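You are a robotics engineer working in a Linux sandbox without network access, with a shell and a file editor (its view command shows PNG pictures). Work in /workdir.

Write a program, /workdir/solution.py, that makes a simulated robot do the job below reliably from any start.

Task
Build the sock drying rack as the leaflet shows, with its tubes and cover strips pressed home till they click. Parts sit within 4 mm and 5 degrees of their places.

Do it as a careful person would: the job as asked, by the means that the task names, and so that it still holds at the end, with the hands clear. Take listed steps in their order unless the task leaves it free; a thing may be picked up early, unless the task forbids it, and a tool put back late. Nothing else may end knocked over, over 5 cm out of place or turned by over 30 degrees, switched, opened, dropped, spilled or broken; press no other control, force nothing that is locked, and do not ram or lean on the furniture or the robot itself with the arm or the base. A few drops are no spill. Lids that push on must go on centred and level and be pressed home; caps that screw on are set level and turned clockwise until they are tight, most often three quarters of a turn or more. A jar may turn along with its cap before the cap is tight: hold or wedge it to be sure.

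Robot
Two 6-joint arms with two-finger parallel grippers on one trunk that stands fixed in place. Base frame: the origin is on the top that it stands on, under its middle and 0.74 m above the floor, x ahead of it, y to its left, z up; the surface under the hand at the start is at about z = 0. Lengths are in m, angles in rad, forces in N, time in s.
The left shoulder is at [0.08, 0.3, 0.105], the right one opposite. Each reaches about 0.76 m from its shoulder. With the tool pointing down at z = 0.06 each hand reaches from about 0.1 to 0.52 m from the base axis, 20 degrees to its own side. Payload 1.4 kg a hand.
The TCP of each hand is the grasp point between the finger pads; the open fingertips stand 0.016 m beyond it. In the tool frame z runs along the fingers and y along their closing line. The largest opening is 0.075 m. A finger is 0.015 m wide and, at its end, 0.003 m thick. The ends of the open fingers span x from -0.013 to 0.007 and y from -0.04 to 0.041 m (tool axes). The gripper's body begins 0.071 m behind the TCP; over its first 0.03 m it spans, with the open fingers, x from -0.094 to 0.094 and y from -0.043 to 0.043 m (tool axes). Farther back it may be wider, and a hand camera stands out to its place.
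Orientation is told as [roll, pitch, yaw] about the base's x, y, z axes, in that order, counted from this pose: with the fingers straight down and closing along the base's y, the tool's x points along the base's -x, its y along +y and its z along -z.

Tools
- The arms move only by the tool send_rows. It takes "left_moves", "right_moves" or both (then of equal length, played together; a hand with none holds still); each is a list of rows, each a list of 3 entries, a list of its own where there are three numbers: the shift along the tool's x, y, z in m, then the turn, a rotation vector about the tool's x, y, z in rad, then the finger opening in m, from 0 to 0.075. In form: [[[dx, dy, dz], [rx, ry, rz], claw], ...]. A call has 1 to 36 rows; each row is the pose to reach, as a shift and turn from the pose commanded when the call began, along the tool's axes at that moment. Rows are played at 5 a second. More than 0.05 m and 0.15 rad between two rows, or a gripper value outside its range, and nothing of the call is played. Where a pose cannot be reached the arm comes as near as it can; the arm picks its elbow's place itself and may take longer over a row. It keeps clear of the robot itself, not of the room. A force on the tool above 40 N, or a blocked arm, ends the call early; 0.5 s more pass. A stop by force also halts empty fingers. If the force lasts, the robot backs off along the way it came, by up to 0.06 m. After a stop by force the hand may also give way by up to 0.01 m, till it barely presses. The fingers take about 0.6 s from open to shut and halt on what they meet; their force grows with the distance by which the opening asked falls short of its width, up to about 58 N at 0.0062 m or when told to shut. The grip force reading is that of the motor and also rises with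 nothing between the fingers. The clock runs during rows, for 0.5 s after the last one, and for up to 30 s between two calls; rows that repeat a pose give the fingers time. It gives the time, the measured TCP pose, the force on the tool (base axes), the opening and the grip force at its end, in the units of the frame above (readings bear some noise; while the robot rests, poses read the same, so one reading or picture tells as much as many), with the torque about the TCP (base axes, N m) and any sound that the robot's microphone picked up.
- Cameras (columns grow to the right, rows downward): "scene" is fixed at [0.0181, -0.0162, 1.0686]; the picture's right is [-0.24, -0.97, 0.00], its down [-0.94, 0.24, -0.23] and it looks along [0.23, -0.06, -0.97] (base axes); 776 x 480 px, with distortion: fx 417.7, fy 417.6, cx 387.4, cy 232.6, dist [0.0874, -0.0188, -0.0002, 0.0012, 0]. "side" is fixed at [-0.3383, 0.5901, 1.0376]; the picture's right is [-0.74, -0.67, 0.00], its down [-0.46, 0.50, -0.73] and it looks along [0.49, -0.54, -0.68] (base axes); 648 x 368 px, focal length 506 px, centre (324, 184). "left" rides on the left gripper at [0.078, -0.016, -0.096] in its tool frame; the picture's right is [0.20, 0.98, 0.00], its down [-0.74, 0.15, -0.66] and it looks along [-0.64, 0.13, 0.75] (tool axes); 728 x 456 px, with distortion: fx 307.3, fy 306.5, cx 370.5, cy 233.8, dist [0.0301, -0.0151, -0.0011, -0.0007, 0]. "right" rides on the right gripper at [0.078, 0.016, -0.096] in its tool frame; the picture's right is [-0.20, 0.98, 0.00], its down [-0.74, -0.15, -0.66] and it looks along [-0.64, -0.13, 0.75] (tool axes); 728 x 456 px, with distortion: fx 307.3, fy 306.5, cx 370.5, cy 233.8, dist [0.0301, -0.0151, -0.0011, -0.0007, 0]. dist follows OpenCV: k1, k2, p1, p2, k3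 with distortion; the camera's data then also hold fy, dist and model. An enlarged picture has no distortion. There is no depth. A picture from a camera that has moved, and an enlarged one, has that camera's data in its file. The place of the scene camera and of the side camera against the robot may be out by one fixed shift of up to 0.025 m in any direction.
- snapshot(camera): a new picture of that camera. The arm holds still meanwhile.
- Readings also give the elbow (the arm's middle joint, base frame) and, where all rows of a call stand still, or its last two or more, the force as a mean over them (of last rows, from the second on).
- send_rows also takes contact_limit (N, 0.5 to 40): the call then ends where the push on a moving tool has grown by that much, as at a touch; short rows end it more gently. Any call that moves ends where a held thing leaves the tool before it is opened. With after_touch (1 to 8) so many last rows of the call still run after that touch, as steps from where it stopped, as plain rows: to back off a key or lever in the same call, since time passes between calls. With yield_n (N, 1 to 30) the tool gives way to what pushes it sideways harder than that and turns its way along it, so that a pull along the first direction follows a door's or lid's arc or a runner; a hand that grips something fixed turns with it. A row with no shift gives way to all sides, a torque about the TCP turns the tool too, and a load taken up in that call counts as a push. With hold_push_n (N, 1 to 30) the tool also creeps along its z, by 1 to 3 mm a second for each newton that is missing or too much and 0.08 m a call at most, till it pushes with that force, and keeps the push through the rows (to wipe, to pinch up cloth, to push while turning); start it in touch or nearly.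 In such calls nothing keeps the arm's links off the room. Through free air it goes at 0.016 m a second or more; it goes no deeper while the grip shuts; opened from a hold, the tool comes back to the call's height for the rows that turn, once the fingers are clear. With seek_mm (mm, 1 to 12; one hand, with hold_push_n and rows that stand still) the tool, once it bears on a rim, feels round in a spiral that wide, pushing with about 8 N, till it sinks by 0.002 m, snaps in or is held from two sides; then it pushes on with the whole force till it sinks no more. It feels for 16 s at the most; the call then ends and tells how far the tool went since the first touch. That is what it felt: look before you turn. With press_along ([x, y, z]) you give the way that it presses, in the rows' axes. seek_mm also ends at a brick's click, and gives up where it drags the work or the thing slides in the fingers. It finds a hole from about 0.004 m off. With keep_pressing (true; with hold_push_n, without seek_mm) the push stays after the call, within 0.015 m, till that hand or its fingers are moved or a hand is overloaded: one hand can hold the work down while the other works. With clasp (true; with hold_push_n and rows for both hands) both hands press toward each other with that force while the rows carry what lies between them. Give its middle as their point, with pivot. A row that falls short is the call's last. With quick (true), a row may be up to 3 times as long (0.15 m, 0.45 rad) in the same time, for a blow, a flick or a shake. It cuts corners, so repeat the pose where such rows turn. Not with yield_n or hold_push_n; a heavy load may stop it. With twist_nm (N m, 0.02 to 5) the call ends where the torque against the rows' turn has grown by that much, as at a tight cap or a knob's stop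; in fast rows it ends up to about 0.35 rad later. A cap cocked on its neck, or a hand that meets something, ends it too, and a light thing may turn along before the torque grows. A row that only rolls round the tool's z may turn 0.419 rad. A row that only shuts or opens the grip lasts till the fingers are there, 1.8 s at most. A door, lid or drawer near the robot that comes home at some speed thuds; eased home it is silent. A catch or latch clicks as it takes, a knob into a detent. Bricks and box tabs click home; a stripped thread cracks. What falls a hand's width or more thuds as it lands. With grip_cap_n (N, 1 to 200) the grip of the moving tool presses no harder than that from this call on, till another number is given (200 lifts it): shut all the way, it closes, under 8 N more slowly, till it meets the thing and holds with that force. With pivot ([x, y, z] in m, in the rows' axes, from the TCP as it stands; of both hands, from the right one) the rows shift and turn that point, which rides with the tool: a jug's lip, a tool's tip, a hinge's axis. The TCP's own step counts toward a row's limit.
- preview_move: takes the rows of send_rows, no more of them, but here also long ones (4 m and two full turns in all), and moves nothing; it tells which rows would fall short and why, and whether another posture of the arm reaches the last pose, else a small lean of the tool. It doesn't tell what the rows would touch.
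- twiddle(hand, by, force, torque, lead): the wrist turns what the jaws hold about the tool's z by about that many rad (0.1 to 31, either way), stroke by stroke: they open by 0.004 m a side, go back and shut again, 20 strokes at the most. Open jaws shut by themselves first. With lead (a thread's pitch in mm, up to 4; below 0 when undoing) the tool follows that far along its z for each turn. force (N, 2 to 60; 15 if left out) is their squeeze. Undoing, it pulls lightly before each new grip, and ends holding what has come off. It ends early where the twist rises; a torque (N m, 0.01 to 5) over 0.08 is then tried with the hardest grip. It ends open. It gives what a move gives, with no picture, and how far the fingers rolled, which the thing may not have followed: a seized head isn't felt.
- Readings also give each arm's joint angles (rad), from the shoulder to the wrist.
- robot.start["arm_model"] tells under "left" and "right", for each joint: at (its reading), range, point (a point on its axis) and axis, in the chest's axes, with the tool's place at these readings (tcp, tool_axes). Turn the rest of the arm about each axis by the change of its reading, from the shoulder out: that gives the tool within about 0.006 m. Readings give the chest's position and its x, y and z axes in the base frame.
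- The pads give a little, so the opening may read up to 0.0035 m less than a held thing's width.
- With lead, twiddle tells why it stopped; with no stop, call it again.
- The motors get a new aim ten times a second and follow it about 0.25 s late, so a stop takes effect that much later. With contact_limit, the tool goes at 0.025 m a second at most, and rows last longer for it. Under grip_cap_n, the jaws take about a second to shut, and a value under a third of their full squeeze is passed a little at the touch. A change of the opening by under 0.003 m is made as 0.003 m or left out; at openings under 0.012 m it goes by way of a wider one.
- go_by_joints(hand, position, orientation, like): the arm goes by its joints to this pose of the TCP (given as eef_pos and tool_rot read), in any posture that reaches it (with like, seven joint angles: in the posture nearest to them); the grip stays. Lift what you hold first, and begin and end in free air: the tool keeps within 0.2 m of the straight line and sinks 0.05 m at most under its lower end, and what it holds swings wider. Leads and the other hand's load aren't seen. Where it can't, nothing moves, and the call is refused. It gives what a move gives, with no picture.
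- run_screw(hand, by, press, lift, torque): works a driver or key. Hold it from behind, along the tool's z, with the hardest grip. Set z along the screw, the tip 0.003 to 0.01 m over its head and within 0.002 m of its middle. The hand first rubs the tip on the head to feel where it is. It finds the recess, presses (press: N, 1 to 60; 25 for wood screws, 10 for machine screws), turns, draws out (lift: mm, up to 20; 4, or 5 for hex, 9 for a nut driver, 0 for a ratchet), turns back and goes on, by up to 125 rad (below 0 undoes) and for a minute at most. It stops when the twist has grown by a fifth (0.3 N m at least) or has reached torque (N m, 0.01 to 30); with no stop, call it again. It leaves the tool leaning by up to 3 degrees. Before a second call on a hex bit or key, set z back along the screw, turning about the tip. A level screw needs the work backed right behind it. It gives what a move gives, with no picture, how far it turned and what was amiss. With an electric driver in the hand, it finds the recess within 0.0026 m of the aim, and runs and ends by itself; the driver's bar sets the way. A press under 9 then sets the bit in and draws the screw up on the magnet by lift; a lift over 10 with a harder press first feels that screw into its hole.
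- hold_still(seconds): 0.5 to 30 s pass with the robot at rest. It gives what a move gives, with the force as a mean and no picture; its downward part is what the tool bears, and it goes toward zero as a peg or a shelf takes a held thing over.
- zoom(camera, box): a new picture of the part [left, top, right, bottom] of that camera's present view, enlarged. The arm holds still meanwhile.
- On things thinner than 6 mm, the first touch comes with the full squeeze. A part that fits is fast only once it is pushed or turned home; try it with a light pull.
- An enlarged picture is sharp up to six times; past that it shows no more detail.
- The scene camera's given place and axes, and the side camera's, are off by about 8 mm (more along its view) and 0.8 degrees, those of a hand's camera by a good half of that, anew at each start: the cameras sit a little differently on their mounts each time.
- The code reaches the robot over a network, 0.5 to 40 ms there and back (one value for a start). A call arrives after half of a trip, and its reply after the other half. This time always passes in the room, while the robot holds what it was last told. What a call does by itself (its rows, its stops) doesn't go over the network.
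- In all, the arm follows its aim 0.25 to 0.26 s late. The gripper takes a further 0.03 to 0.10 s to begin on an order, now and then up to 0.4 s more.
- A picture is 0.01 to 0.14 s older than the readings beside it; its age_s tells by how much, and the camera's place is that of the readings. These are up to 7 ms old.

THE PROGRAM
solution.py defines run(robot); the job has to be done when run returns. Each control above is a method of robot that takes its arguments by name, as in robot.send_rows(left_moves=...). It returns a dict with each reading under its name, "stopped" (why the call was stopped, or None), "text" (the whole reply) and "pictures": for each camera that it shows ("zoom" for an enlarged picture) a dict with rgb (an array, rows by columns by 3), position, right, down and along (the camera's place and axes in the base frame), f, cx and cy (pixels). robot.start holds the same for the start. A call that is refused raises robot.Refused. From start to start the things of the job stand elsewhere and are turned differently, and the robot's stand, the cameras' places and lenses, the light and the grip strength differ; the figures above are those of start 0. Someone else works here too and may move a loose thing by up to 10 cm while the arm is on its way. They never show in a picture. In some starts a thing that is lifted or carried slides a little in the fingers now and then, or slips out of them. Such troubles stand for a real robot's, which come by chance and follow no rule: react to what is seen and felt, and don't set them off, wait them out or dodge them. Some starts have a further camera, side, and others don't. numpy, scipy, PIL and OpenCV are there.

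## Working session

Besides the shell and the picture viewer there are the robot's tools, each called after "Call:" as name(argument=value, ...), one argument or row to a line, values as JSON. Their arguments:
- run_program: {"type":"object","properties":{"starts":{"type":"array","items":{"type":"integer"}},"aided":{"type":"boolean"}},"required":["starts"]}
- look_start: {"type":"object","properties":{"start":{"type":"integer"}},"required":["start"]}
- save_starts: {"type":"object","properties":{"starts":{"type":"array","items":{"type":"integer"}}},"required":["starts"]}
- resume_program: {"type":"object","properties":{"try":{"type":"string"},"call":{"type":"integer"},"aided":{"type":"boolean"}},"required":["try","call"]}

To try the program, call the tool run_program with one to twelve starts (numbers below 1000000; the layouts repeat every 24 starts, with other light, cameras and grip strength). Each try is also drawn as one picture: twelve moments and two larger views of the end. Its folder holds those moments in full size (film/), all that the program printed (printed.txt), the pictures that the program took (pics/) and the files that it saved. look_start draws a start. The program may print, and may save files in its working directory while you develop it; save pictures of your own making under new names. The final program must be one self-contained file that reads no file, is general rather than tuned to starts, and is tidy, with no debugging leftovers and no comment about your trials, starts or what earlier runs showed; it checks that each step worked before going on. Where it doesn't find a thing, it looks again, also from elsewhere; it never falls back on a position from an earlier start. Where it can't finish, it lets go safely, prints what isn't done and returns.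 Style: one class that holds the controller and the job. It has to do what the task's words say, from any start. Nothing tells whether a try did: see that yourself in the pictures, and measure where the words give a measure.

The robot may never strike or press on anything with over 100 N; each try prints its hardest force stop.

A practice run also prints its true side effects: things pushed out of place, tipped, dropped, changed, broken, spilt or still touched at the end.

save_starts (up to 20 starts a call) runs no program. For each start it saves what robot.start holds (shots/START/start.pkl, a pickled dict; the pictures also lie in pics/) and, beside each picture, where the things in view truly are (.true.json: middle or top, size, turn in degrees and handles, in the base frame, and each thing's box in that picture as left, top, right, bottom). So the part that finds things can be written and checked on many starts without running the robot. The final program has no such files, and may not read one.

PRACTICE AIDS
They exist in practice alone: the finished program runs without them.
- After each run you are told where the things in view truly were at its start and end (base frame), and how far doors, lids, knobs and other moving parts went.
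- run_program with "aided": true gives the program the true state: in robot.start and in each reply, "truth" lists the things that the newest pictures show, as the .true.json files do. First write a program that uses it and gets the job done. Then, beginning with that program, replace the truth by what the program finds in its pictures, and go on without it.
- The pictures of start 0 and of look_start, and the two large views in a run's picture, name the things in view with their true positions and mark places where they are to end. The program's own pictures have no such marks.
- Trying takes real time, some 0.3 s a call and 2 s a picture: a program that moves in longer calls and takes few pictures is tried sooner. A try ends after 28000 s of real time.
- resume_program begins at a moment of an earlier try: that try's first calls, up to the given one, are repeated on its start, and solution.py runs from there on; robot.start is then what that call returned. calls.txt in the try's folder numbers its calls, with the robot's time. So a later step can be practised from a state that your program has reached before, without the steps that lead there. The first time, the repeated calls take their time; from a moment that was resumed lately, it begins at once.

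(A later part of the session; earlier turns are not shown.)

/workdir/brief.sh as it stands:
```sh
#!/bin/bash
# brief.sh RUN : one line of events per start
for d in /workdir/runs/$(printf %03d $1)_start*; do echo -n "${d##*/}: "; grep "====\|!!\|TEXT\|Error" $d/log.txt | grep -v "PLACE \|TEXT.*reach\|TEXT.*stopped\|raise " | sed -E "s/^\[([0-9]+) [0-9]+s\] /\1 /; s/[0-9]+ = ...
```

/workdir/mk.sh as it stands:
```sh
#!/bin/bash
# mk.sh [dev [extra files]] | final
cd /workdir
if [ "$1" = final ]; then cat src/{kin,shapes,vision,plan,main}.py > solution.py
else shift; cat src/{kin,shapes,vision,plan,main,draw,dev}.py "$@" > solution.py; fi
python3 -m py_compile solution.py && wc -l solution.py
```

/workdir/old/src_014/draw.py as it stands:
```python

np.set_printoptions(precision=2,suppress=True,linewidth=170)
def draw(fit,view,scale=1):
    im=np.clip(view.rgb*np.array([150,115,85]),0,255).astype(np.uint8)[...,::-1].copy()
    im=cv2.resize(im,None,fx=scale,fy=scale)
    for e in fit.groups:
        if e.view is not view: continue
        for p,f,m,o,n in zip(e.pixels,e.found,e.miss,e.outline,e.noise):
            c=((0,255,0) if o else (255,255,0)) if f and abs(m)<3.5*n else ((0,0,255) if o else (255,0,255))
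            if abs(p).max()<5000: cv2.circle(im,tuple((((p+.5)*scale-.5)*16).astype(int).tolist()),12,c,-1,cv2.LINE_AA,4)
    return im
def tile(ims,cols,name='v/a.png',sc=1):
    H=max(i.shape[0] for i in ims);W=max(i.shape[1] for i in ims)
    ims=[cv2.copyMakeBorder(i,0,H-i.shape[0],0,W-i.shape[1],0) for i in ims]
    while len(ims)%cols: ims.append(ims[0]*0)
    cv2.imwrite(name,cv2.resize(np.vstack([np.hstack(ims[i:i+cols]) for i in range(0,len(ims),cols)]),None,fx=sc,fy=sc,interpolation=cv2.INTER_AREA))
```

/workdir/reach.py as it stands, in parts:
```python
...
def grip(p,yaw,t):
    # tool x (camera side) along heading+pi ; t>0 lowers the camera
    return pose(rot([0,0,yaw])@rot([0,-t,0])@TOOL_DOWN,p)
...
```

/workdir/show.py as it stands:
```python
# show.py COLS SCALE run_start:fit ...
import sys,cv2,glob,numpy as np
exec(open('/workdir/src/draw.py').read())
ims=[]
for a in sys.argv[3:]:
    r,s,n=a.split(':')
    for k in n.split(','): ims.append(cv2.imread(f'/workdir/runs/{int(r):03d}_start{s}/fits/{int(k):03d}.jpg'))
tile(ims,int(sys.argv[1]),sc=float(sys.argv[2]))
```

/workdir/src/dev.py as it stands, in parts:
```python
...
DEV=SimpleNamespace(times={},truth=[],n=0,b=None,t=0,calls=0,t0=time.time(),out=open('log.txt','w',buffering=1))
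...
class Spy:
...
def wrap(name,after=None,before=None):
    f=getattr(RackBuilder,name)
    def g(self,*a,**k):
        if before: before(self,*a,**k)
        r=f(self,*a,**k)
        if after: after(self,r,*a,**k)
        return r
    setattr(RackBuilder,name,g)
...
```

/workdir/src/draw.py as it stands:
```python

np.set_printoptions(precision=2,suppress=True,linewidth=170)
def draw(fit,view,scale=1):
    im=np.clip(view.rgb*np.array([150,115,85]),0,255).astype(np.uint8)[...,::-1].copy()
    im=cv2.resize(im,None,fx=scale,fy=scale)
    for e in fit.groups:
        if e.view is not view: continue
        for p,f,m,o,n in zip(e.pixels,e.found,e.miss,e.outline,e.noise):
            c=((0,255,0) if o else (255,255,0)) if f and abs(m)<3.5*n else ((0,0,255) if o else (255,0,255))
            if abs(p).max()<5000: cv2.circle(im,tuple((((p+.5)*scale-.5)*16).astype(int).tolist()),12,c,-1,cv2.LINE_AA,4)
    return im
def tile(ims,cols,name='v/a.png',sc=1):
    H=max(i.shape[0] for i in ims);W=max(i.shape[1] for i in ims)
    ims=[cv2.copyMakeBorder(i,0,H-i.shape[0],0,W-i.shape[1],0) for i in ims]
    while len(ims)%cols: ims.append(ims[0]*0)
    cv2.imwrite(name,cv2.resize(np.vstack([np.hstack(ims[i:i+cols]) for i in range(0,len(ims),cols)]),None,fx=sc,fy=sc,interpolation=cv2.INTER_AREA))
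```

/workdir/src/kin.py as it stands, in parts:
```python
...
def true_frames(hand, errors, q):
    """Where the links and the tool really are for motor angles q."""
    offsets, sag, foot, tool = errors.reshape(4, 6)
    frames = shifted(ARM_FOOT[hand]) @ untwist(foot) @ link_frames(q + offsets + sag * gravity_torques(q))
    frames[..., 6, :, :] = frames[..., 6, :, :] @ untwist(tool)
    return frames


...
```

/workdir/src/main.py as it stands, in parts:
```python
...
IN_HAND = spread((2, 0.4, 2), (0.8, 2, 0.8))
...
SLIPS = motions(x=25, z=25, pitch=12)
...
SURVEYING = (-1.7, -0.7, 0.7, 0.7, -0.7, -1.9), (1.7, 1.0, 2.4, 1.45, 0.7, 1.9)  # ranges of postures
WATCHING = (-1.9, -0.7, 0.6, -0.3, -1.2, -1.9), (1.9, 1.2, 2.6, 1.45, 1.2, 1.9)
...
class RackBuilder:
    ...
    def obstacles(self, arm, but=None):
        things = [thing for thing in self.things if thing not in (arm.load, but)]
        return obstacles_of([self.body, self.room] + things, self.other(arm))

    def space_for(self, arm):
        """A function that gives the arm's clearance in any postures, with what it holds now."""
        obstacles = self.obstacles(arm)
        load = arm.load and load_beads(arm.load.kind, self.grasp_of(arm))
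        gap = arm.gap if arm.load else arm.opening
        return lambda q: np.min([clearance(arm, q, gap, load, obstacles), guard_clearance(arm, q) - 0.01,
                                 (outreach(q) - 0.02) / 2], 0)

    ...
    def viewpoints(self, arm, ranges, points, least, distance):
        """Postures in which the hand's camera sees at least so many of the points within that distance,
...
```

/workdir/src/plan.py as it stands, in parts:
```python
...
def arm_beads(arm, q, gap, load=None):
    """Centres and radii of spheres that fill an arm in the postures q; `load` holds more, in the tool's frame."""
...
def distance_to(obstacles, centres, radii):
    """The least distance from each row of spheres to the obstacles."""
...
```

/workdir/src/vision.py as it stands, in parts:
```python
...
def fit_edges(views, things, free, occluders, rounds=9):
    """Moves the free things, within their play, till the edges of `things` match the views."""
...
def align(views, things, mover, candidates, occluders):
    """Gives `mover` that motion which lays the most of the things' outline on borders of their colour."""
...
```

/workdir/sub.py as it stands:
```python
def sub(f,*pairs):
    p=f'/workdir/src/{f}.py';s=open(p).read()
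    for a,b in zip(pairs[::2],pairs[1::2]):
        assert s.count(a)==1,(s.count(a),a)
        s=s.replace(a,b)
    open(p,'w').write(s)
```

Call:
run_program(
  starts=[1,13,14],
  aided=true,
)

```text
start 1: the program ran to its end; ended at 485 s after 276 calls; force stops 1, the hardest at 40 N; side effects: socks tube3 is still touched; picture: runs/017_start1/film.png
truly, at the start (base frame, m): rack base middle [0.359, 0.235, 0.017], turned -174.0 degrees; notched rail middle [0.314, -0.102, 0.024], turned 0.0 degrees; notched rail middle [0.368, -0.07, 0.024], turned -5.0 degrees; drying rod middle [0.143, 0.588, 0.023], turned -101.0 degrees; drying rod middle [0.176, 0.581, 0.023], turned -101.0 degrees; drying rod middle [0.21, 0.575, 0.023], turned -101.0 degrees; drying rod middle [0.243, 0.568, 0.023], turned -101.0 degrees; drying rod middle [0.277, 0.562, 0.023], turned -101.0 degrees; drying rod middle [0.31, 0.556, 0.023], turned -101.0 degrees; upright tube middle [0.49, 0.038, 0.085], turned -95.0 degrees; upright tube middle [0.485, -0.022, 0.085], turned -95.0 degrees; upright tube middle [0.48, -0.082, 0.085], turned -95.0 degrees; upright tube middle [0.474, -0.142, 0.085], turned -95.0 degrees; cover strip middle [0.137, -0.057, 0.005], turned 29.0 degrees; cover strip middle [0.254, -0.008, 0.005], turned 9.0 degrees; leaflet middle [0.66, 0.201, 0.133], turned -94.0 degrees
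truly, at the end (base frame, m): rack base middle [0.356, 0.236, 0.017], turned -174.0 degrees; notched rail middle [0.314, -0.102, 0.024], turned 0.0 degrees; notched rail middle [0.368, -0.07, 0.024], turned -5.0 degrees; drying rod middle [0.143, 0.588, 0.023], turned -101.0 degrees; drying rod middle [0.176, 0.581, 0.023], turned -101.0 degrees; drying rod middle [0.21, 0.575, 0.023], turned -101.0 degrees; drying rod middle [0.243, 0.568, 0.023], turned -101.0 degrees; drying rod middle [0.277, 0.562, 0.023], turned -101.0 degrees; drying rod middle [0.31, 0.556, 0.023], turned -101.0 degrees; upright tube middle [0.237, 0.3, 0.086], turned -137.0 degrees; upright tube middle [0.488, -0.021, 0.085], turned -94.0 degrees; upright tube middle [0.484, -0.081, 0.085], turned -94.0 degrees; upright tube middle [0.473, -0.146, 0.159], turned -103.0 degrees; cover strip middle [0.137, -0.057, 0.005], turned 29.0 degrees; cover strip middle [0.254, -0.008, 0.005], turned 9.0 degrees; tube holder middle [0.486, -0.051, 0.016], turned -94.0 degrees
the tube does not go in
the tube does not go in
stopped in row 12 (right hand): the force on the tool passed its limit at 40 N (the readings are from after the stop); the commanded pose is now the measured one
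the place is out of reach
the place is out of reach
not done: ['tube', 'tube', 'tube', 'rail', 'rail', 'rod', 'rod', 'rod', 'rod', 'rod', 'rod', 'strip', 'strip']
real 569 cpu 48 {'send_rows': (144, 435), 'snapshotscene': (7, 6), 'zoomscene': (55, 34), 'snapshotleft': (10, 9), 'snapshotright': (42, 29), 'zoomright': (4, 2), 'zoomleft': (13, 7), 'go_by_joints': (1, 1)}

start 13: the program ran to its end; ended at 568 s after 306 calls; force stops 1, the hardest at 42 N; side effects: socks tube2 is still touched; picture: runs/017_start13/film.png
truly, at the start (base frame, m): rack base middle [0.309, 0.238, 0.017], turned 6.0 degrees; notched rail middle [0.326, -0.129, 0.024], turned 1.0 degrees; notched rail middle [0.112, -0.01, 0.024], turned -173.0 degrees; drying rod middle [0.257, 0.573, 0.023], turned -106.0 degrees; drying rod middle [0.29, 0.564, 0.023], turned -106.0 degrees; drying rod middle [0.323, 0.554, 0.023], turned -106.0 degrees; drying rod middle [0.356, 0.545, 0.023], turned -106.0 degrees; drying rod middle [0.388, 0.536, 0.023], turned -106.0 degrees; drying rod middle [0.421, 0.527, 0.023], turned -106.0 degrees; upright tube middle [0.467, 0.033, 0.085], turned -89.0 degrees; upright tube middle [0.468, -0.027, 0.085], turned -89.0 degrees; upright tube middle [0.469, -0.087, 0.085], turned -89.0 degrees; upright tube middle [0.471, -0.147, 0.085], turned -89.0 degrees; cover strip middle [0.193, -0.076, 0.005], turned -8.0 degrees; cover strip middle [0.626, -0.063, 0.005], turned -177.0 degrees; rod rest middle [0.34, 0.55, 0.013], turned -106.0 degrees
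truly, at the end (base frame, m): rack base middle [0.31, 0.236, 0.017], turned 8.0 degrees; notched rail middle [0.326, -0.129, 0.024], turned 1.0 degrees; notched rail middle [0.112, -0.01, 0.024], turned -173.0 degrees; drying rod middle [0.257, 0.573, 0.023], turned -106.0 degrees; drying rod middle [0.29, 0.564, 0.023], turned -106.0 degrees; drying rod middle [0.323, 0.554, 0.023], turned -106.0 degrees; drying rod middle [0.356, 0.545, 0.023], turned -106.0 degrees; drying rod middle [0.388, 0.536, 0.023], turned -106.0 degrees; drying rod middle [0.421, 0.527, 0.023], turned -106.0 degrees; upright tube middle [0.431, 0.175, 0.086], turned -83.0 degrees; upright tube middle [0.411, 0.326, 0.086], turned -124.0 degrees; upright tube middle [0.463, -0.08, 0.16], turned -99.0 degrees; upright tube middle [0.471, -0.147, 0.085], turned -89.0 degrees; cover strip middle [0.193, -0.076, 0.005], turned -8.0 degrees; cover strip middle [0.626, -0.063, 0.005], turned -177.0 degrees; tube holder middle [0.469, -0.057, 0.016], turned -89.0 degrees
the tube does not go in
stopped in row 9 (right hand): the force on the tool passed its limit at 42 N (the readings are from after the stop); the commanded pose is now the measured one
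the place is out of reach
the place is out of reach
the place is out of reach
not done: ['tube', 'tube', 'rail', 'rail', 'rod', 'rod', 'rod', 'rod', 'rod', 'rod', 'strip', 'strip']
real 658 cpu 54 {'send_rows': (164, 506), 'snapshotscene': (8, 6), 'zoomscene': (63, 42), 'snapshotleft': (18, 15), 'snapshotright': (41, 30), 'zoomright': (11, 6), 'go_by_joints': (1, 1)}

start 14: the program ran to its end; ended at 1344 s after 721 calls; force stops 0; side effects: none; picture: runs/017_start14/film.png
truly, at the start (base frame, m): rack base middle [0.291, -0.327, 0.017], turned 178.0 degrees; notched rail middle [0.07, -0.579, 0.024], turned 172.0 degrees; notched rail middle [0.344, -0.742, 0.024], turned 170.0 degrees; drying rod middle [0.235, -0.001, 0.023], turned -107.0 degrees; drying rod middle [0.268, -0.011, 0.023], turned -107.0 degrees; drying rod middle [0.3, -0.021, 0.023], turned -107.0 degrees; drying rod middle [0.333, -0.031, 0.023], turned -107.0 degrees; drying rod middle [0.365, -0.041, 0.023], turned -107.0 degrees; drying rod middle [0.398, -0.051, 0.023], turned -107.0 degrees; upright tube middle [0.481, -0.543, 0.085], turned -102.0 degrees; upright tube middle [0.468, -0.602, 0.085], turned -102.0 degrees; upright tube middle [0.455, -0.66, 0.085], turned -102.0 degrees; upright tube middle [0.442, -0.719, 0.085], turned -102.0 degrees; cover strip middle [0.187, -0.67, 0.005], turned -13.0 degrees; cover strip middle [0.26, -0.622, 0.005], turned 4.0 degrees; small hanger middle [0.447, 0.325, 0.005], turned -90.0 degrees
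truly, at the end (base frame, m): rack base middle [0.291, -0.327, 0.017], turned 178.0 degrees; notched rail middle [0.179, -0.322, 0.174], turned 178.0 degrees; notched rail middle [0.402, -0.332, 0.174], turned 177.0 degrees; drying rod middle [0.293, -0.276, 0.183], turned 178.0 degrees; drying rod middle [0.289, -0.344, 0.183], turned 178.0 degrees; drying rod middle [0.295, -0.242, 0.183], turned 178.0 degrees; drying rod middle [0.285, -0.412, 0.183], turned 178.0 degrees; drying rod middle [0.289, -0.377, 0.183], turned 178.0 degrees; drying rod middle [0.291, -0.309, 0.183], turned 178.0 degrees; upright tube middle [0.182, -0.246, 0.086], turned -95.0 degrees; upright tube middle [0.176, -0.398, 0.086], turned 146.0 degrees; upright tube middle [0.399, -0.408, 0.086], turned -50.0 degrees; upright tube middle [0.406, -0.256, 0.086], turned 7.0 degrees; cover strip middle [0.179, -0.322, 0.194], turned -2.0 degrees; cover strip middle [0.402, -0.332, 0.194], turned 177.0 degrees
not done: []
real 1596 cpu 136 {'send_rows': (399, 1200), 'snapshotscene': (18, 16), 'zoomscene': (121, 99), 'snapshotleft': (11, 11), 'snapshotright': (96, 81), 'zoomleft': (76, 57)}
```

```bash
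cd /workdir; ./brief.sh 17; awk '/==== PICK/{n++} n==2' runs/017_start1/log.txt | grep -v "settle\|height" | cut -c1-210 | head -60
```

```text
017_start1: l-tube * ok r-tube 113 !! MISS 130 !! MISS 141 !! MISS 142 !! the tube does not go in IN ['assemble', 'ad 160 !! MISS 175 !! MISS 195 !! MISS 196 !! the tube does not go in IN ['assemble', 'ad 224 !! MISS 235 !! MISS 265 !! stopped in row 12 (right hand): the force o 271 !! the place is out of reach IN ['assemble', ' 275 !! the place is out of reach IN ['assemble', ' 
017_start13: l-tube 78 !! MISS * ok l-tube * ok r-tube 181 !! MISS 199 !! MISS 215 !! MISS 216 !! the tube does not go in IN ['assemble', 'ad 249 !! MISS 273 !! MISS 290 !! stopped in row 9 (right hand): the force on 297 !! the place is out of reach IN ['assemble', ' 301 !! the place is out of reach IN ['assemble', ' 305 !! the place is out of reach IN ['assemble', ' 
017_start14: r-tube 78 !! MISS * ok r-tube 142 !! MISS 164 !! MISS * ok r-tube * ok r-tube 262 !! MISS * ok r-rail ok r-rail ok l-rod ok r-rod ok r-rod ok r-rod ok r-rod ok r-rod ok r-strip ok P * r-strip ok P * 
[92 196s] ==== PICK right tube [ 476.2 -132.5   85. ] grasp [ 0.  0. 85.] 33.0
[92 196s] turn [0. 0. 0.] q [  24.   50.  134.  104.  -58. -112.] guard [221.6]
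[97 210s]   fit 34 right: base 0.92/99 holder 0.77/86 rail 0.93/203 rod 0.82/316 strip 0.85/115 tube 0.97/230 | scene: holder 0.55/42 rail 1.00/5 tube 1.00/146
[97 210s]       link [ 0.9  0.4  0.8 -2.5  2.   1.5] tube [-0.   0.   0.1 -1.2 -1.4  0. ]
[97 210s]     tube true [ 474. -142.   85.] tilt 0 est-true [2.1 9.4 0. ]
[97 210s] misplaced pick tube [-0.1 -0.   0.1 -0.1 -0.1  0.1]
[99 214s] glide [ 1.1 -0.5  1.2  1.9 -8.5 -1.1] F [-0.1, -0.4, 2.2] gap 0.046
[101 217s] glide [-1.2 -1.3  2.1  2.  -2.  -1.2] F [-6.7, -0.6, -3.9] gap 0.0144
[101 217s] ==== PLACE tube [-112.  -76.    6.] [254.9 158.1   6.2]
[101 217s] turn [ 0.  0. 12.] q [126.  61. 116.  96.  42.  92.] guard [96.6]
[102 224s] watcher False [-22.8 422.5 366. ] [ 2.3 -0.3  1.2  1.3  0.   0. ]
[104 224s]   fit 35 right: base 0.96/101 holder 0.97/92 rail 0.98/148 rod 0.88/49 tube 0.99/285 | scene: base 0.98/136 holder 0.85/53 rail 0.86/43 rod 0.86/183 tube 0.99/146
[104 224s]       link [-2.6 -0.5 -1.2  0.5  1.4 -0.6] base [-0.1  0.   0.   0.   0.2 -0.2]
[104 224s]   ALIGN grip [-10.    0.    7.5   0.  183.3   0. ]
[104 224s]   fit 36 right: base 0.95/103 holder 0.96/93 rail 0.99/148 rod 0.88/49 tube 0.99/335 | scene: base 0.97/136 holder 0.85/53 rail 0.86/43 rod 0.86/183 tube 0.99/146
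[104 224s]       link [-0.  -0.  -0.  -0.1  0.1  0.1] base [-0.   0.   0.   0.   0.2 -0. ] grip [  0.8  -0.7  -0.7  -7.7 -24.6   5.4]
[104 224s]     base true [356. 236.  17.] tilt 0 est-true [2.3 9.5 0.1]
[104 224s]     tube true [256. 151. 165.] tilt 3 est-true [11.3 12.4  0.8]
[107 229s]   fit 37 right: base 0.94/144 holder 0.77/69 rail 0.98/121 rod 0.67/18 strip 0.97/40 tube 1.00/296 | scene: base 0.99/150 holder 0.89/53 rail 0.95/43 rod 0.87/183 strip 1.00/2 tube 0.97/147
[107 229s]       link [ 1.9  2.   0.2  1.5  2.2 -4.5] base [-0.1 -0.1  0.  -0.1  0.1  0.9]
[107 229s]   ALIGN grip [-2.5 -0.  -7.5  0.  -0.   0. ]
[107 229s]   fit 38 right: base 0.95/143 holder 0.77/69 rail 0.98/121 rod 0.67/18 strip 0.97/40 tube 1.00/342 | scene: base 0.99/150 holder 0.89/53 rail 0.95/43 rod 0.87/183 strip 1.00/2 tube 0.97/147
[107 229s]       link [-0.  0. -0.  0.  0.  0.] base [-0.   0.   0.  -0.1  0.1 -0. ] grip [ 2.2 -0.5  1.  -6.2 -8.9  4.3]
[107 229s]     base true [356. 236.  17.] tilt 0 est-true [2.2 9.4 0.1]
[107 229s]     tube true [241. 146. 111.] tilt 8 est-true [ 8.8 11.3  7.2]
[107 229s] misplaced line_up tube [-4.8 -1.7 31.9 -5.1 -1.  31.9]
[110 234s]   fit 39 right: base 0.96/133 holder 0.82/68 rail 0.96/113 rod 0.64/14 strip 1.00/36 tube 0.99/286 | scene: base 0.98/150 holder 0.83/53 rail 0.93/43 rod 0.87/183 tube 0.96/148
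[110 234s]       link [ 0.2  0.3 -0.   0.5 -0.4  0.2] base [ 0.   0.   0.  -0.   0.1 -0.1]
[110 234s]   ALIGN grip [ 0.   0.   2.5  0.  26.2 -0. ]
[110 234s]   fit 40 right: base 0.96/133 holder 0.82/68 rail 0.96/113 rod 0.64/14 strip 1.00/36 tube 0.99/336 | scene: base 0.98/150 holder 0.83/53 rail 0.93/43 rod 0.87/183 tube 0.96/148
[110 234s]       link [-0.  0.  0.  0.  0.  0.] base [-0.  -0.   0.  -0.   0.1 -0. ] grip [  1.5  -0.3   1.2  -3.4 -18.    2.4]
[110 234s]     base true [356. 236.  17.] tilt 0 est-true [2.2 9.4 0.1]
[110 234s]     tube true [247. 147. 113.] tilt 8 est-true [ 8.9 10.6  3.5]
[110 234s] misplaced line_up tube [ 0.4 -0.6 30.2  0.8 -0.5 30.2]
[111 236s] glide [ -1.8  -0.6  11.1   4.3 -15.9   2.6] F [-0.7, 4.3, 7.2] gap 0.0144
[113 242s] press 6 [-1.9 -0.4  8.7 10.3 -8.2  4.8] F [-2.11, -2.2, 7.83]
[113 242s] !! MISS
[114 244s] glide [ 0.7 -0.9  0.9 -1.2 -4.3 -0.8] F [-1.8, -6.1, -2.5] gap 0.0144
[116 244s]   fit 41 right: base 1.00/89 holder 0.89/72 rail 0.94/122 rod 0.77/26 tube 0.99/288 | scene: base 0.95/150 holder 0.91/53 rail 0.95/43 rod 0.87/182 tube 0.99/148
[116 244s]       link [-0.5 -0.1 -1.2 -3.7 -2.6  0.2] base [ 0.1  0.   0.  -0.   0.2 -0.5]
[116 244s]   ALIGN grip [  0.   -0.    0.   -0.  -26.2  -0. ]
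[116 244s]   fit 42 right: base 1.00/89 holder 0.89/72 rail 0.94/122 rod 0.77/26 tube 0.99/338 | scene: base 0.95/150 holder 0.91/53 rail 0.95/43 rod 0.87/182 tube 0.99/148
[116 244s]       link [-0.  -0.  -0.  -0.1 -0.   0. ] base [-0.  -0.   0.  -0.   0.2  0. ] grip [ 1.4 -0.1  0.2  1.3 -2.5 -0.8]
[116 244s]     base true [356. 236.  17.] tilt 0 est-true [2.3 9.5 0.1]
[116 244s]     tube true [244. 146. 149.] tilt 9 est-true [ 8.6 10.4  3.3]
[119 249s]   fit 43 right: base 0.97/138 holder 0.85/68 rail 0.97/124 rod 0.60/15 strip 1.00/38 tube 0.99/288 | scene: base 0.94/152 holder 0.92/53 rail 0.93/43 rod 0.86/182 tube 0.95/148
[119 249s]       link [ 0.8  0.3  1.1  1.   3.4 -0.9] base [-0.1 -0.1  0.  -0.1  0.1  0.5]
[119 249s]   ALIGN grip [-2.5 -0.  -2.5  0.  26.2  0. ]
[119 249s]   fit 44 right: base 0.98/137 holder 0.85/68 rail 0.97/124 rod 0.60/15 strip 1.00/38 tube 0.99/338 | scene: base 0.94/152 holder 0.92/53 rail 0.93/43 rod 0.86/182 tube 0.96/148
[119 249s]       link [-0.   0.  -0.   0.   0.1 -0. ] base [-0.   0.   0.  -0.1  0.1 -0.1] grip [ 1.8 -0.1  2.  -3.1 -9.8  2.1]
[119 249s]     base true [356. 236.  17.] tilt 0 est-true [2.2 9.4 0.1]
[119 249s]     tube true [246. 148. 115.] tilt 6 est-true [ 8.5 10.2  3.1]
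[119 249s] misplaced line_up tube [-2.6 -0.6 31.7 -1.  -0.  31.7]
[122 254s]   fit 45 right: base 0.96/128 holder 0.74/68 rail 0.97/123 rod 0.55/11 strip 1.00/29 tube 1.00/285 | scene: base 0.97/153 holder 0.83/53 rail 0.98/43 rod 0.87/181 tube 0.96/148
[122 254s]       link [-0.6 -0.4  0.4  1.2 -0.7  0.6] base [ 0.  0.  0. -0.  0.  0.]
[122 254s]   ALIGN grip [ 0.   0.   2.5 -0.   0.   0. ]
[122 254s]   fit 46 right: base 0.98/128 holder 0.75/68 rail 0.98/123 rod 0.55/11 strip 1.00/29 tube 1.00/336 | scene: base 0.97/153 holder 0.83/53 rail 0.98/43 rod 0.87/181 tube 0.96/148
[122 254s]       link [-0.   0.   0.   0.1  0.1  0. ] base [ 0.  0.  0. -0.  0. -0.] grip [  0.4  -0.1  -0.5   2.  -20.9  -1.2]
[122 254s]     base true [356. 236.  17.] tilt 0 est-true [2.2 9.4 0.1]
[122 254s]     tube true [248. 147. 117.] tilt 7 est-true [ 9.3 10.4  1.5]
```

```bash
cd /workdir && python3 show.py 1 1 17:1:36 17:1:31 17:14:30; grep -n "watcher\|ALIGN" runs/017_start14/log.txt | cut -c1-110 | head -60
```

```text
6:[9 20s]   ALIGN rail [-2.5  0.   0.   0.   0.  26.2]
10:[10 20s]   ALIGN rail [  0.   -0.    0.    0.    0.  -26.2]
14:[11 20s]   ALIGN strip [-2.5  0.   0.   0.   0.   0. ]
18:[12 20s]   ALIGN strip [ -2.5   0.    0.    0.    0.  -26.2]
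24:[14 20s]   ALIGN holder [ 0.  -7.5  0.   0.   0.   0. ]
87:[57 130s] watcher True [210.2 -47.8 213.7] [-1.2  0.3  1.3  0.6 -0.4 -0. ]
90:[60 130s]   ALIGN grip [-2.5  0.   5.   0.  52.4  0. ]
98:[64 135s]   ALIGN grip [  2.5   0.    0.    0.  -26.2   0. ]
126:[78 151s]   ALIGN grip [-5. -0. -5. -0. -0.  0.]
136:[82 154s]   ALIGN grip [ 2.5  0.   5.  -0.  26.2 -0. ]
152:[90 164s]   ALIGN grip [ 0.   0.   2.5  0.  26.2  0. ]
161:[94 169s]   ALIGN grip [ 0.   0.   2.5  0.  26.2  0. ]
173:[100 175s]   ALIGN grip [ -5.    0.   -7.5  -0.  -52.4  -0. ]
202:[125 242s] watcher True [257.4  42.4 279.7] [-0.6  0.3  1.4  1.   0.7 -0.6]
205:[128 242s]   ALIGN grip [ 0.   0.  -2.5  0.   0.   0. ]
232:[142 259s]   ALIGN grip [ -2.5   0.   12.5   0.  157.1  -0. ]
243:[146 262s]   ALIGN grip [ -0.    0.    5.    0.  -78.5   0. ]
251:[150 267s]   ALIGN grip [  0.    0.  -15.    0.  -78.5   0. ]
279:[164 284s]   ALIGN grip [-5.   0.  -7.5  0.  26.2  0. ]
289:[168 287s]   ALIGN grip [ 5.  0.  5. -0.  0.  0.]
308:[178 298s]   ALIGN grip [-2.5 -0.  -2.5  0.  26.2 -0. ]
338:[205 366s] watcher True [483.6  -9.9 203. ] [-0.7  0.7  0.7  0.9  0.8  1. ]
341:[208 366s]   ALIGN grip [-2.5  0.   7.5  0.  26.2  0. ]
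349:[212 372s]   ALIGN grip [  0.    0.    0.   -0.  -26.2  -0. ]
369:[222 383s]   ALIGN grip [ 0.  0. -5. -0.  0. -0.]
399:[245 442s] watcher True [283.1 140.  190.9] [-0.6  0.2  1.5  1.3  1.1  1. ]
402:[248 442s]   ALIGN grip [ -7.5   0.    5.    0.  104.7   0. ]
410:[252 448s]   ALIGN grip [  5.    0.    0.   -0.  -52.4  -0. ]
419:[256 454s]   ALIGN grip [  5.    0.    7.5  -0.  -26.2   0. ]
431:[262 460s]   ALIGN grip [ -5.  -0. -10.   0.   0.  -0.]
441:[266 463s]   ALIGN grip [  0.   -0.   22.5  -0.  157.1   0. ]
449:[270 469s]   ALIGN grip [   2.5    0.   -22.5   -0.  -157.1    0. ]
458:[274 475s]   ALIGN grip [ 5.  0. 10.  0.  0.  0.]
470:[280 482s]   ALIGN grip [ -2.5   0.   -7.5   0.  -26.2  -0. ]
503:[307 548s] watcher True [144.4 -83.2 274.1] [-1.1  0.2  1.4  0.8 -0.2 -1. ]
506:[310 548s]   ALIGN grip [0.  0.  2.5 0.  0.  0. ]
522:[318 558s]   ALIGN grip [-0.   0.   2.5 -0.  -0.   0. ]
563:[346 615s] watcher True [505.5   1.4 340.4] [-0.7  0.3  1.2  0.3  0.7  1.5]
614:[384 679s] watcher False [  -5.4 -405.2  365. ] [-2.3 -0.3  1.2  1.3  0.   0. ]
617:[386 679s]   ALIGN grip [2.5 0.  0.  0.  0.  0. ]
676:[422 766s] watcher True [377.1  -4.7 214.4] [-0.9  0.1  1.7  0.1  0.4  0.7]
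728:[460 845s] watcher True [454.2 -16.6 233.5] [-0.7  0.6  0.9  0.6  0.9  0.7]
738:[467 851s]   ALIGN grip [-0.   0.  -2.5  0.  -0.   0. ]
782:[497 920s] watcher True [191.5 157.9 351.1] [-0.8 -0.1  1.2  1.3  0.4  0.2]
792:[504 926s]   ALIGN grip [ 0.   0.  -2.5 -0.  -0.   0. ]
812:[514 938s]   ALIGN grip [-2.5  0.  -2.5 -0.  26.2  0. ]
846:[538 997s] watcher True [333.1  86.4 377.2] [-1.  -0.   1.3  0.7 -0.1  1.1]
849:[541 997s]   ALIGN grip [ 2.5  0.  -2.5  0.   0.   0. ]
865:[549 1008s]   ALIGN grip [-0.  -0.  -2.5 -0.  -0.  -0. ]
911:[580 1078s] watcher True [426.3  36.9 357.4] [-0.8  0.4  0.7  1.   0.5  1.3]
921:[587 1084s]   ALIGN grip [-0.   0.  -2.5 -0.   0.   0. ]
930:[591 1089s]   ALIGN grip [-0.  -0.  -2.5  0.   0.  -0. ]
942:[597 1095s]   ALIGN grip [ 0.   0.  -2.5 -0.  -0.  -0. ]
971:[614 1131s]   ALIGN strip [ 2.5  2.5 -0.  -0.   0.  -0. ]
980:[622 1160s] watcher True [140.7 -84.3 259.7] [-1.2 -0.1  1.9 -0.2 -0.  -0.7]
1039:[666 1246s]   ALIGN strip [ 2.5  2.5 -0.   0.   0.  26.2]
1048:[674 1271s] watcher True [476.  -74.8 314.7] [-0.8  0.4  1.1  0.4  1.   1.5]
1085:[695 1295s]   ALIGN grip [ 0.   0.  -2.5 -0.   0.   0. ]
```

View /workdir/v/a.png

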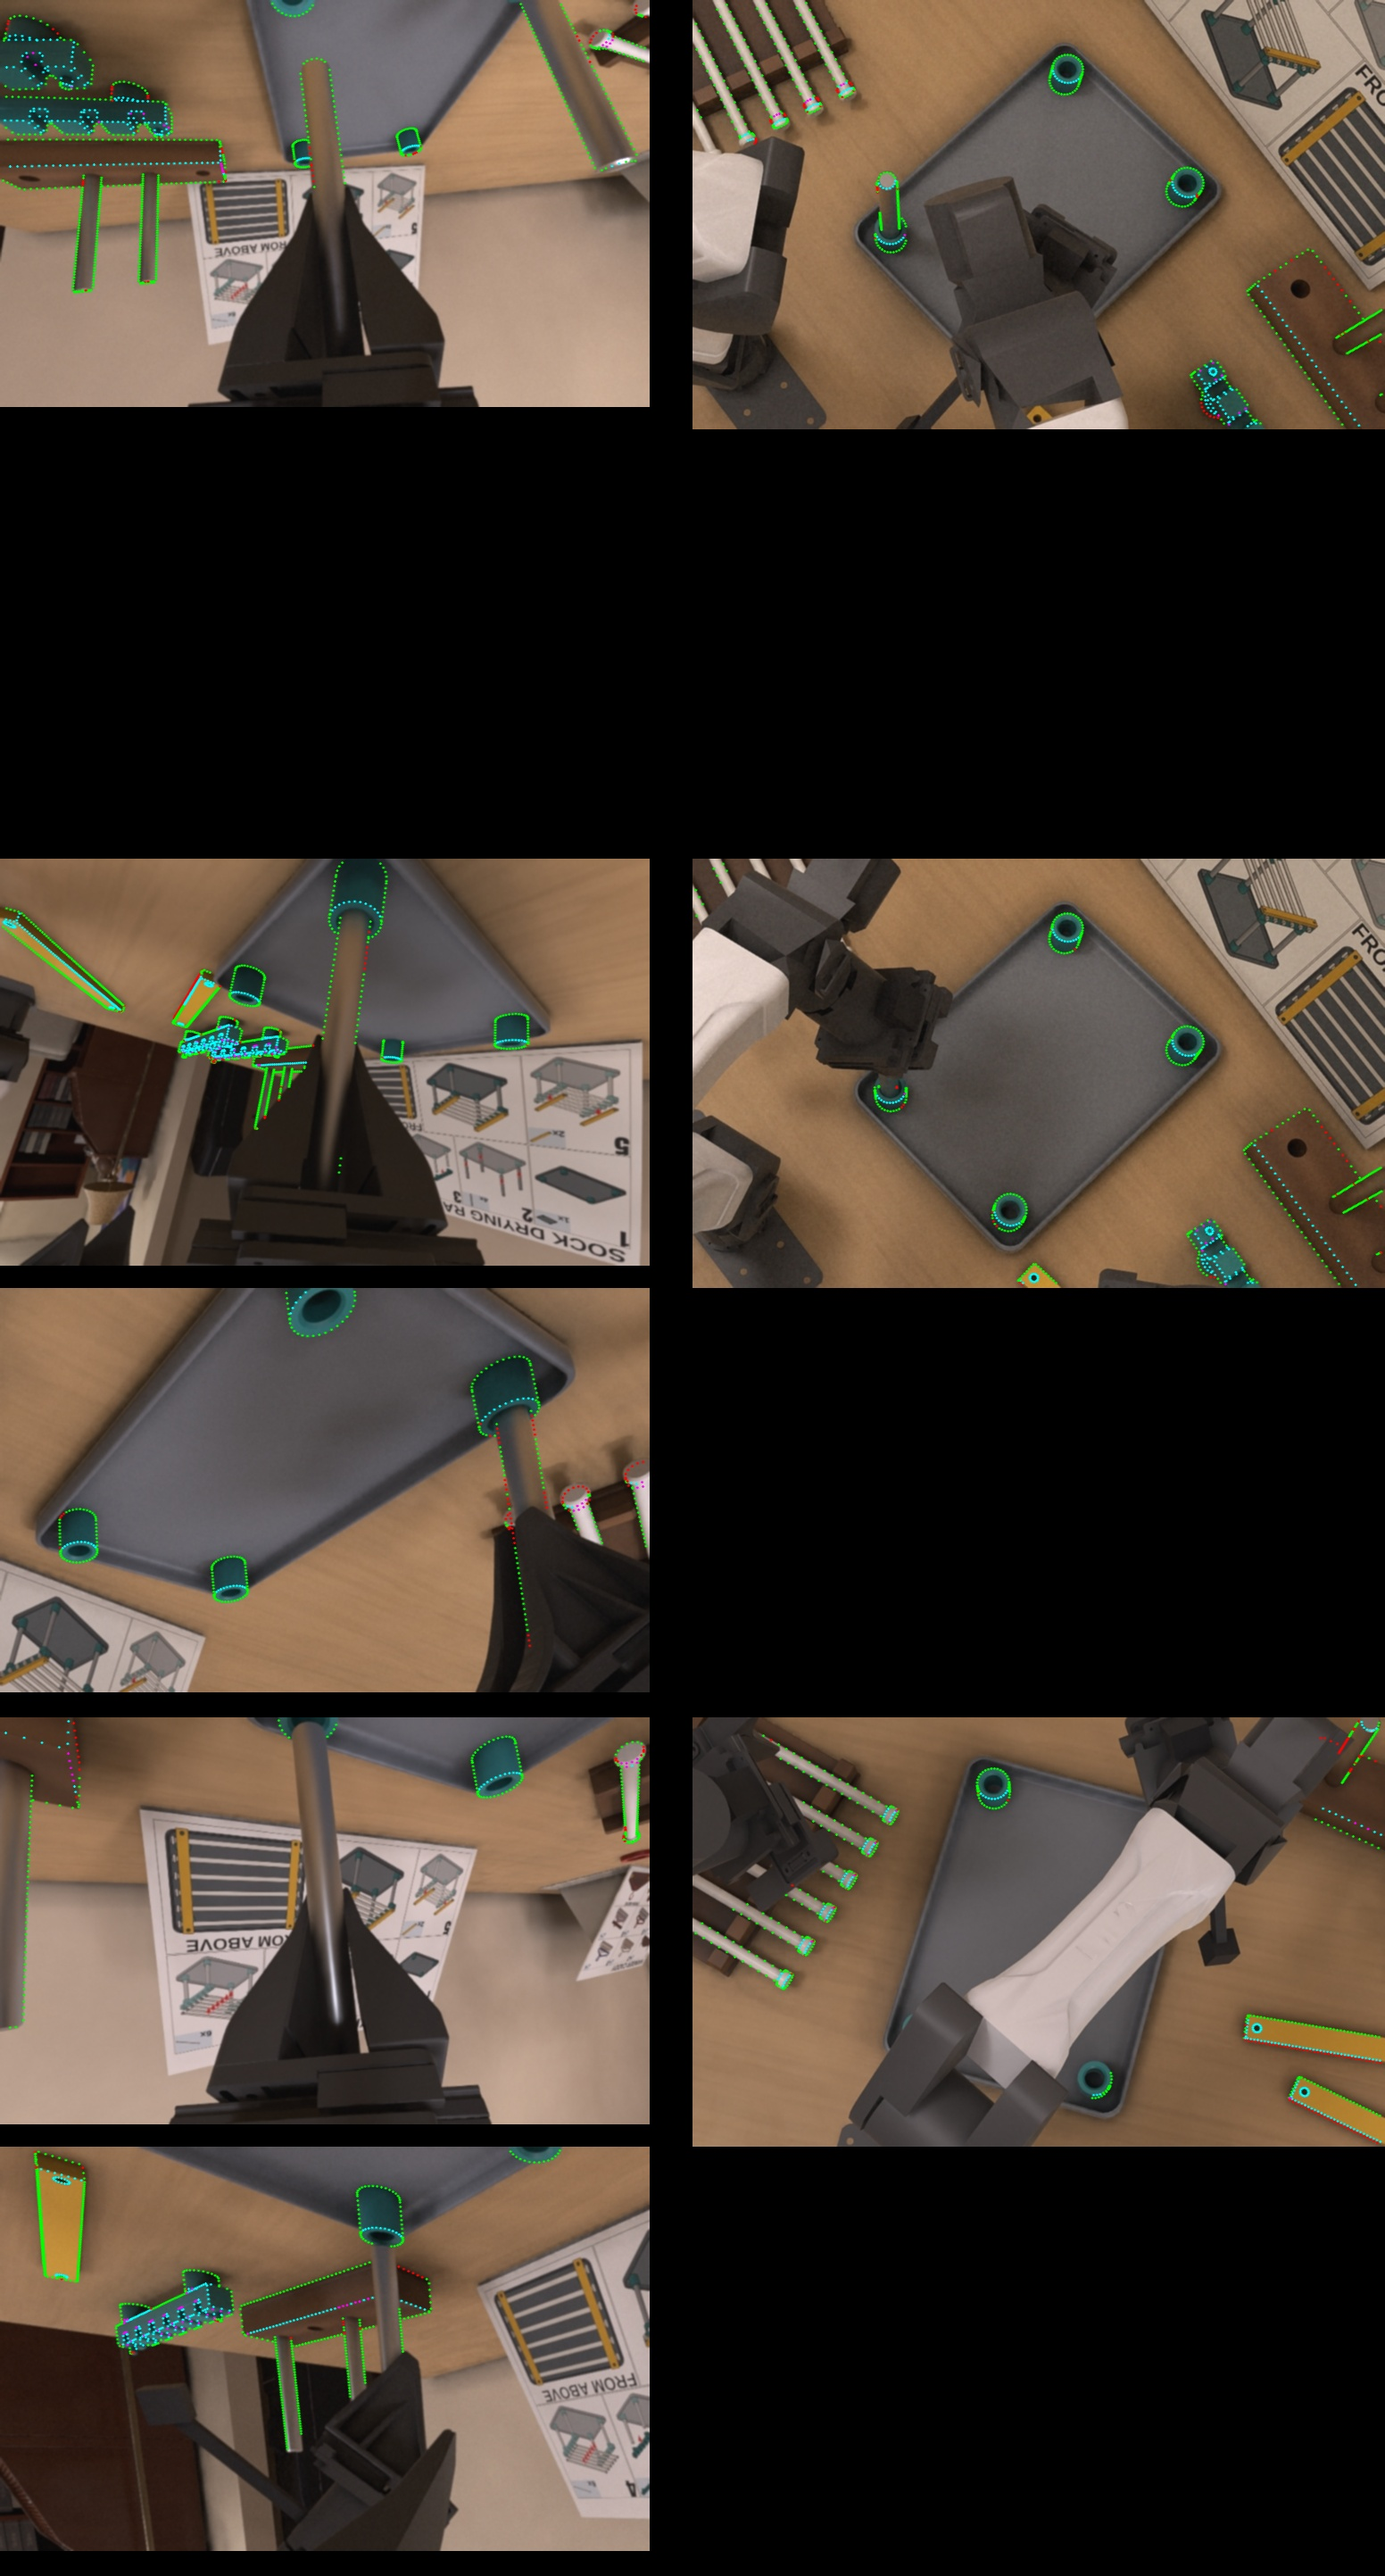

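```bash
cd /workdir && ls runs/017_start13/pics | head -4; du -sh runs/017_start14/* | tail -8; df -h . | tail -1; for s in 1 13 14; do echo == $s; awk '/==== PICK/{print; n=0; on=1} /watcher/&&on{print} /ALIGN grip/&&on{print} /grip \[/&&!/ALIGN/&&on{sub(/.*grip/,"   grip");print} /base true/&&on{b=$0;sub(/.*est-true/,"",b);f=1;next} f&&/ true /{sub(/^[^ ]* [^ ]* */,"   ");print $0, "base",b;on=0;f=0}' runs/017_start$s/log.txt | cut -c1-140 | grep -A4 "PICK.*tube" | grep -v "^--"; done
```

```text
000_left.json
000_left.png
000_right.json
000_right.png
3.4M	runs/017_start14/film
1.6M	runs/017_start14/film.png
46M	runs/017_start14/fits
120K	runs/017_start14/log.txt
138M	runs/017_start14/pics
4.0K	runs/017_start14/printed.txt
92K	runs/017_start14/solution.py
3.9M	runs/017_start14/st
/dev/vda        252G  3.8G   78G   5% /
== 1
[47 114s] ==== PICK left tube [493.   46.9  85. ] grasp [ 0.  0. 85.] 33.0
[61 149s] watcher True [124.3 -92.2 311.1] [ 1.1 -0.   1.2  1.3  0.3  0.3]
[64 149s]   ALIGN grip [-2.5  0.   0.   0.  26.2  0. ]
   grip [  1.5   0.3   1.8 -17.8  -1.2  14. ]
   tube true [247. 299. 149.] tilt 3 est-true [ 2.4 10.2 -0.1] base  [2.  8.9 0. ]
[92 196s] ==== PICK right tube [ 476.2 -132.5   85. ] grasp [ 0.  0. 85.] 33.0
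[102 224s] watcher False [-22.8 422.5 366. ] [ 2.3 -0.3  1.2  1.3  0.   0. ]
[104 224s]   ALIGN grip [-10.    0.    7.5   0.  183.3   0. ]
   grip [  0.8  -0.7  -0.7  -7.7 -24.6   5.4]
   tube true [256. 151. 165.] tilt 3 est-true [11.3 12.4  0.8] base  [2.3 9.5 0.1]
== 13
[49 125s] ==== PICK left tube [470.2  37.   85. ] grasp [ 0.  0. 85.] 33.0
[61 157s] watcher True [201.1 -57.2 259.4] [0.9 0.1 1.3 1.1 0.4 0.2]
   grip [-0.3  0.2  1.7  4.2  4.2 -2.7]
   tube true [430. 173. 140.] tilt 2 est-true [3.  4.5 0.2] base  [3.6 4.3 0. ]
[104 217s] ==== PICK left tube [471.4 -23.1  85. ] grasp [ 0.  0. 85.] 33.0
[118 257s] watcher True [227.2 -45.6 173.1] [ 1.  -0.1  1.9  0.4 -0.4 -0.5]
[121 257s]   ALIGN grip [  2.5   0.   -2.5   0.  -26.2   0. ]
   grip [-0.9  0.1  1.9 -1.2 26.   1.2]
   tube true [421. 322. 145.] tilt 1 est-true [ 2.9  4.5 -0.2] base  [3.3 3.8 0.1]
[146 301s] ==== PICK right tube [473.  -83.2  85. ] grasp [ 0.  0. 85.] 33.0
[159 331s] watcher False [-28.8 411.9 360.3] [ 2.3 -0.3  1.2  1.3  0.   0. ]
[161 331s]   ALIGN grip [ -7.5   0.    2.5   0.  209.4   0. ]
   grip [  1.1  -0.6  -0.4  14.9   5.1 -13. ]
   tube true [211. 148. 152.] tilt 3 est-true [1.6 7.4 3.5] base  [3.4 4.  0.1]
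== 14
[44 95s] ==== PICK right tube [ 461.5 -654.7   85. ] grasp [ 0.  0. 85.] 42.0
[57 130s] watcher True [210.2 -47.8 213.7] [-1.2  0.3  1.3  0.6 -0.4 -0. ]
[60 130s]   ALIGN grip [-2.5  0.   5.   0.  52.4  0. ]
   grip [  1.   -0.3  -1.9 -22.5  -5.7  19.1]
   tube true [ 396. -414.  144.] tilt 4 est-true [10.6  8.9 -0.6] base  [8.3 7.  0. ]
[112 206s] ==== PICK right tube [ 448.6 -713.6   85. ] grasp [ 0.  0. 85.] 42.0
[125 242s] watcher True [257.4  42.4 279.7] [-0.6  0.3  1.4  1.   0.7 -0.6]
[128 242s]   ALIGN grip [ 0.   0.  -2.5  0.   0.   0. ]
   grip [ 0.9 -0.1  1.1  5.7 -6.1 -5.7]
   tube true [ 412. -263.  147.] tilt 1 est-true [8.6 5.8 0.1] base  [8.2 6.7 0.2]
[190 329s] ==== PICK right tube [ 474.7 -596.2   85. ] grasp [ 0.  0. 85.] 33.0
[205 366s] watcher True [483.6  -9.9 203. ] [-0.7  0.7  0.7  0.9  0.8  1. ]
[208 366s]   ALIGN grip [-2.5  0.   7.5  0.  26.2  0. ]
   grip [  4.2  -0.6  -4.6 -31.9 -39.5  18.2]
   tube true [ 183. -400.  149.] tilt 9 est-true [ 8.1  7.  -1.6] base  [7.9 6.3 0.4]
[233 408s] ==== PICK right tube [ 487.9 -537.7   85. ] grasp [  0.   0. 100.] 24.0
[245 442s] watcher True [283.1 140.  190.9] [-0.6  0.2  1.5  1.3  1.1  1. ]
[248 442s]   ALIGN grip [ -7.5   0.    5.    0.  104.7   0. ]
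   grip [  2.5  -0.9  -0.8  -4.2 -21.5   2.1]
   tube true [ 185. -241.  152.] tilt 1 est-true [13.   4.5  0.1] base  [7.6 6.5 0.5]
```

```bash
cd /workdir && ls runs/017_start13/pics | sed -n 60,70p; cat > /tmp/e.py <<'EOF'
from sub import sub
sub('main',
'''            fit_edges(views, [thing for thing in marks if thing is not arm.load], free, occluders, 6)
            align(views, [arm.load], arm.grip, SLIPS, occluders)
            arm.grip.play = IN_HAND
''','''            arm.grip.local, arm.grip.play = np.eye(4), IN_HAND
''',
'''        """Postures in which the hand's camera sees at least so many of the points within that distance,
        with the camera's place and the arm's clearance in each."""
        q = self.rng.uniform(*ranges, (12000, 6))''','''        """Free postures in which the hand's camera sees at least so many of the points within that distance."""
        q = self.rng.uniform(*ranges, (20000, 6))''',
'''        good = np.flatnonzero((seen.sum(1) >= least) & (eyes[:, 2, 3] > 0.15))[:600]
        return q[good], eyes[good, :3, 3], self.space_for(arm)(q[good]) if len(good) else good
''','''        q = np.vstack([q[(seen.sum(1) >= least) & (eyes[:, 2, 3] > 0.15)][:800], arm.q])
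        apart = distance_to(self.obstacles(arm), *arm_beads(arm, q, arm.opening))
        return q[:-1][((apart > 0.06) & (self.space_for(arm)(q) > 0.02))[:-1]]
''',
'''        q, eyes, space = self.viewpoints(watcher, WATCHING, points, len(points), 0.8)
''','''        points = points[points[:, 2] < points[:, 2].min() + 0.13]
        q = self.viewpoints(watcher, WATCHING, points, len(points), 0.8)
        eyes = (true_frames(watcher.hand, watcher.errors, q)[:, 6] @ watcher.camera.local)[:, :3, 3]
''',
'''        best = [i for i in np.argsort(-merit) if space[i] > 0.08][:50]
''','''        best = np.argsort(-merit)[:50]
''','        if best:\n','        if len(best):\n',
'''            choices, _, space = self.viewpoints(arm, SURVEYING, np.array(marks), least, distance)
            choices = choices[space > 0.06]
''','''            choices = self.viewpoints(arm, SURVEYING, np.array(marks), least, distance)
''',
'WATCHING = (-1.9, -0.7, 0.6, -0.3, -1.2, -1.9), (1.9, 1.2, 2.6, 1.45, 1.2, 1.9)','WATCHING = (-2.2, -0.8, 0.6, -0.3, -1.25, -1.95), (2.2, 1.2, 2.6, 1.48, 1.25, 1.95)')
sub('dev',"_run=run;","""def dump(s,name,extra=None):
    cams=[s.scene]+[a.camera for a in s.arms];rgb=[c.view.rgb for c in cams]
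    for c in cams: c.view.rgb=None
    os.makedirs(name.split('/')[0],exist_ok=True);pickle.dump({**{k:v for k,v in vars(s).items() if k not in('robot','troubles')},'extra':extra},open(name,'wb'))
    for c,x in zip(cams,rgb): c.view.rgb=x
wrap('look',before=lambda s,a,loose=(),subject=None:dump(s,f'lk/{DEV.calls}.pkl',(a,loose,subject)))
_run=run;""",
"""    cams=[s.scene]+[a.camera for a in s.arms];rgb=[c.view.rgb for c in cams]
    for c in cams: c.view.rgb=None
    os.makedirs('st',exist_ok=True);pickle.dump({k:v for k,v in vars(s).items() if k!='robot'},open(f'st/{DEV.calls}.pkl','wb'))
    for c,x in zip(cams,rgb): c.view.rgb=x
""","    dump(s,f'st/{DEV.calls}.pkl')\n",
"b.robot=Spy(robot);","b.robot=Spy(robot);b.troubles=RuntimeError,ValueError,robot.Refused;",
"            extra=[l for","            if r.get('pictures'): os.makedirs('rp',exist_ok=True);pickle.dump((n,k,[{a:b for a,b in p.items() if a!='rgb'} for p in r['pictures'].values()][0],r.get('truth')),open(f'rp/{DEV.calls}.pkl','wb'))\n            extra=[l for")
EOF
PYTHONPATH=. python3 /tmp/e.py && ./mk.sh dev; rm -rf runs/01[0-4]*/pics
```

```text
085_left.png
086_zoom.json
086_zoom.png
087_zoom.json
087_zoom.png
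089_left.json
089_left.png
090_zoom.json
090_zoom.png
091_zoom.json
091_zoom.png
1750 solution.py
```

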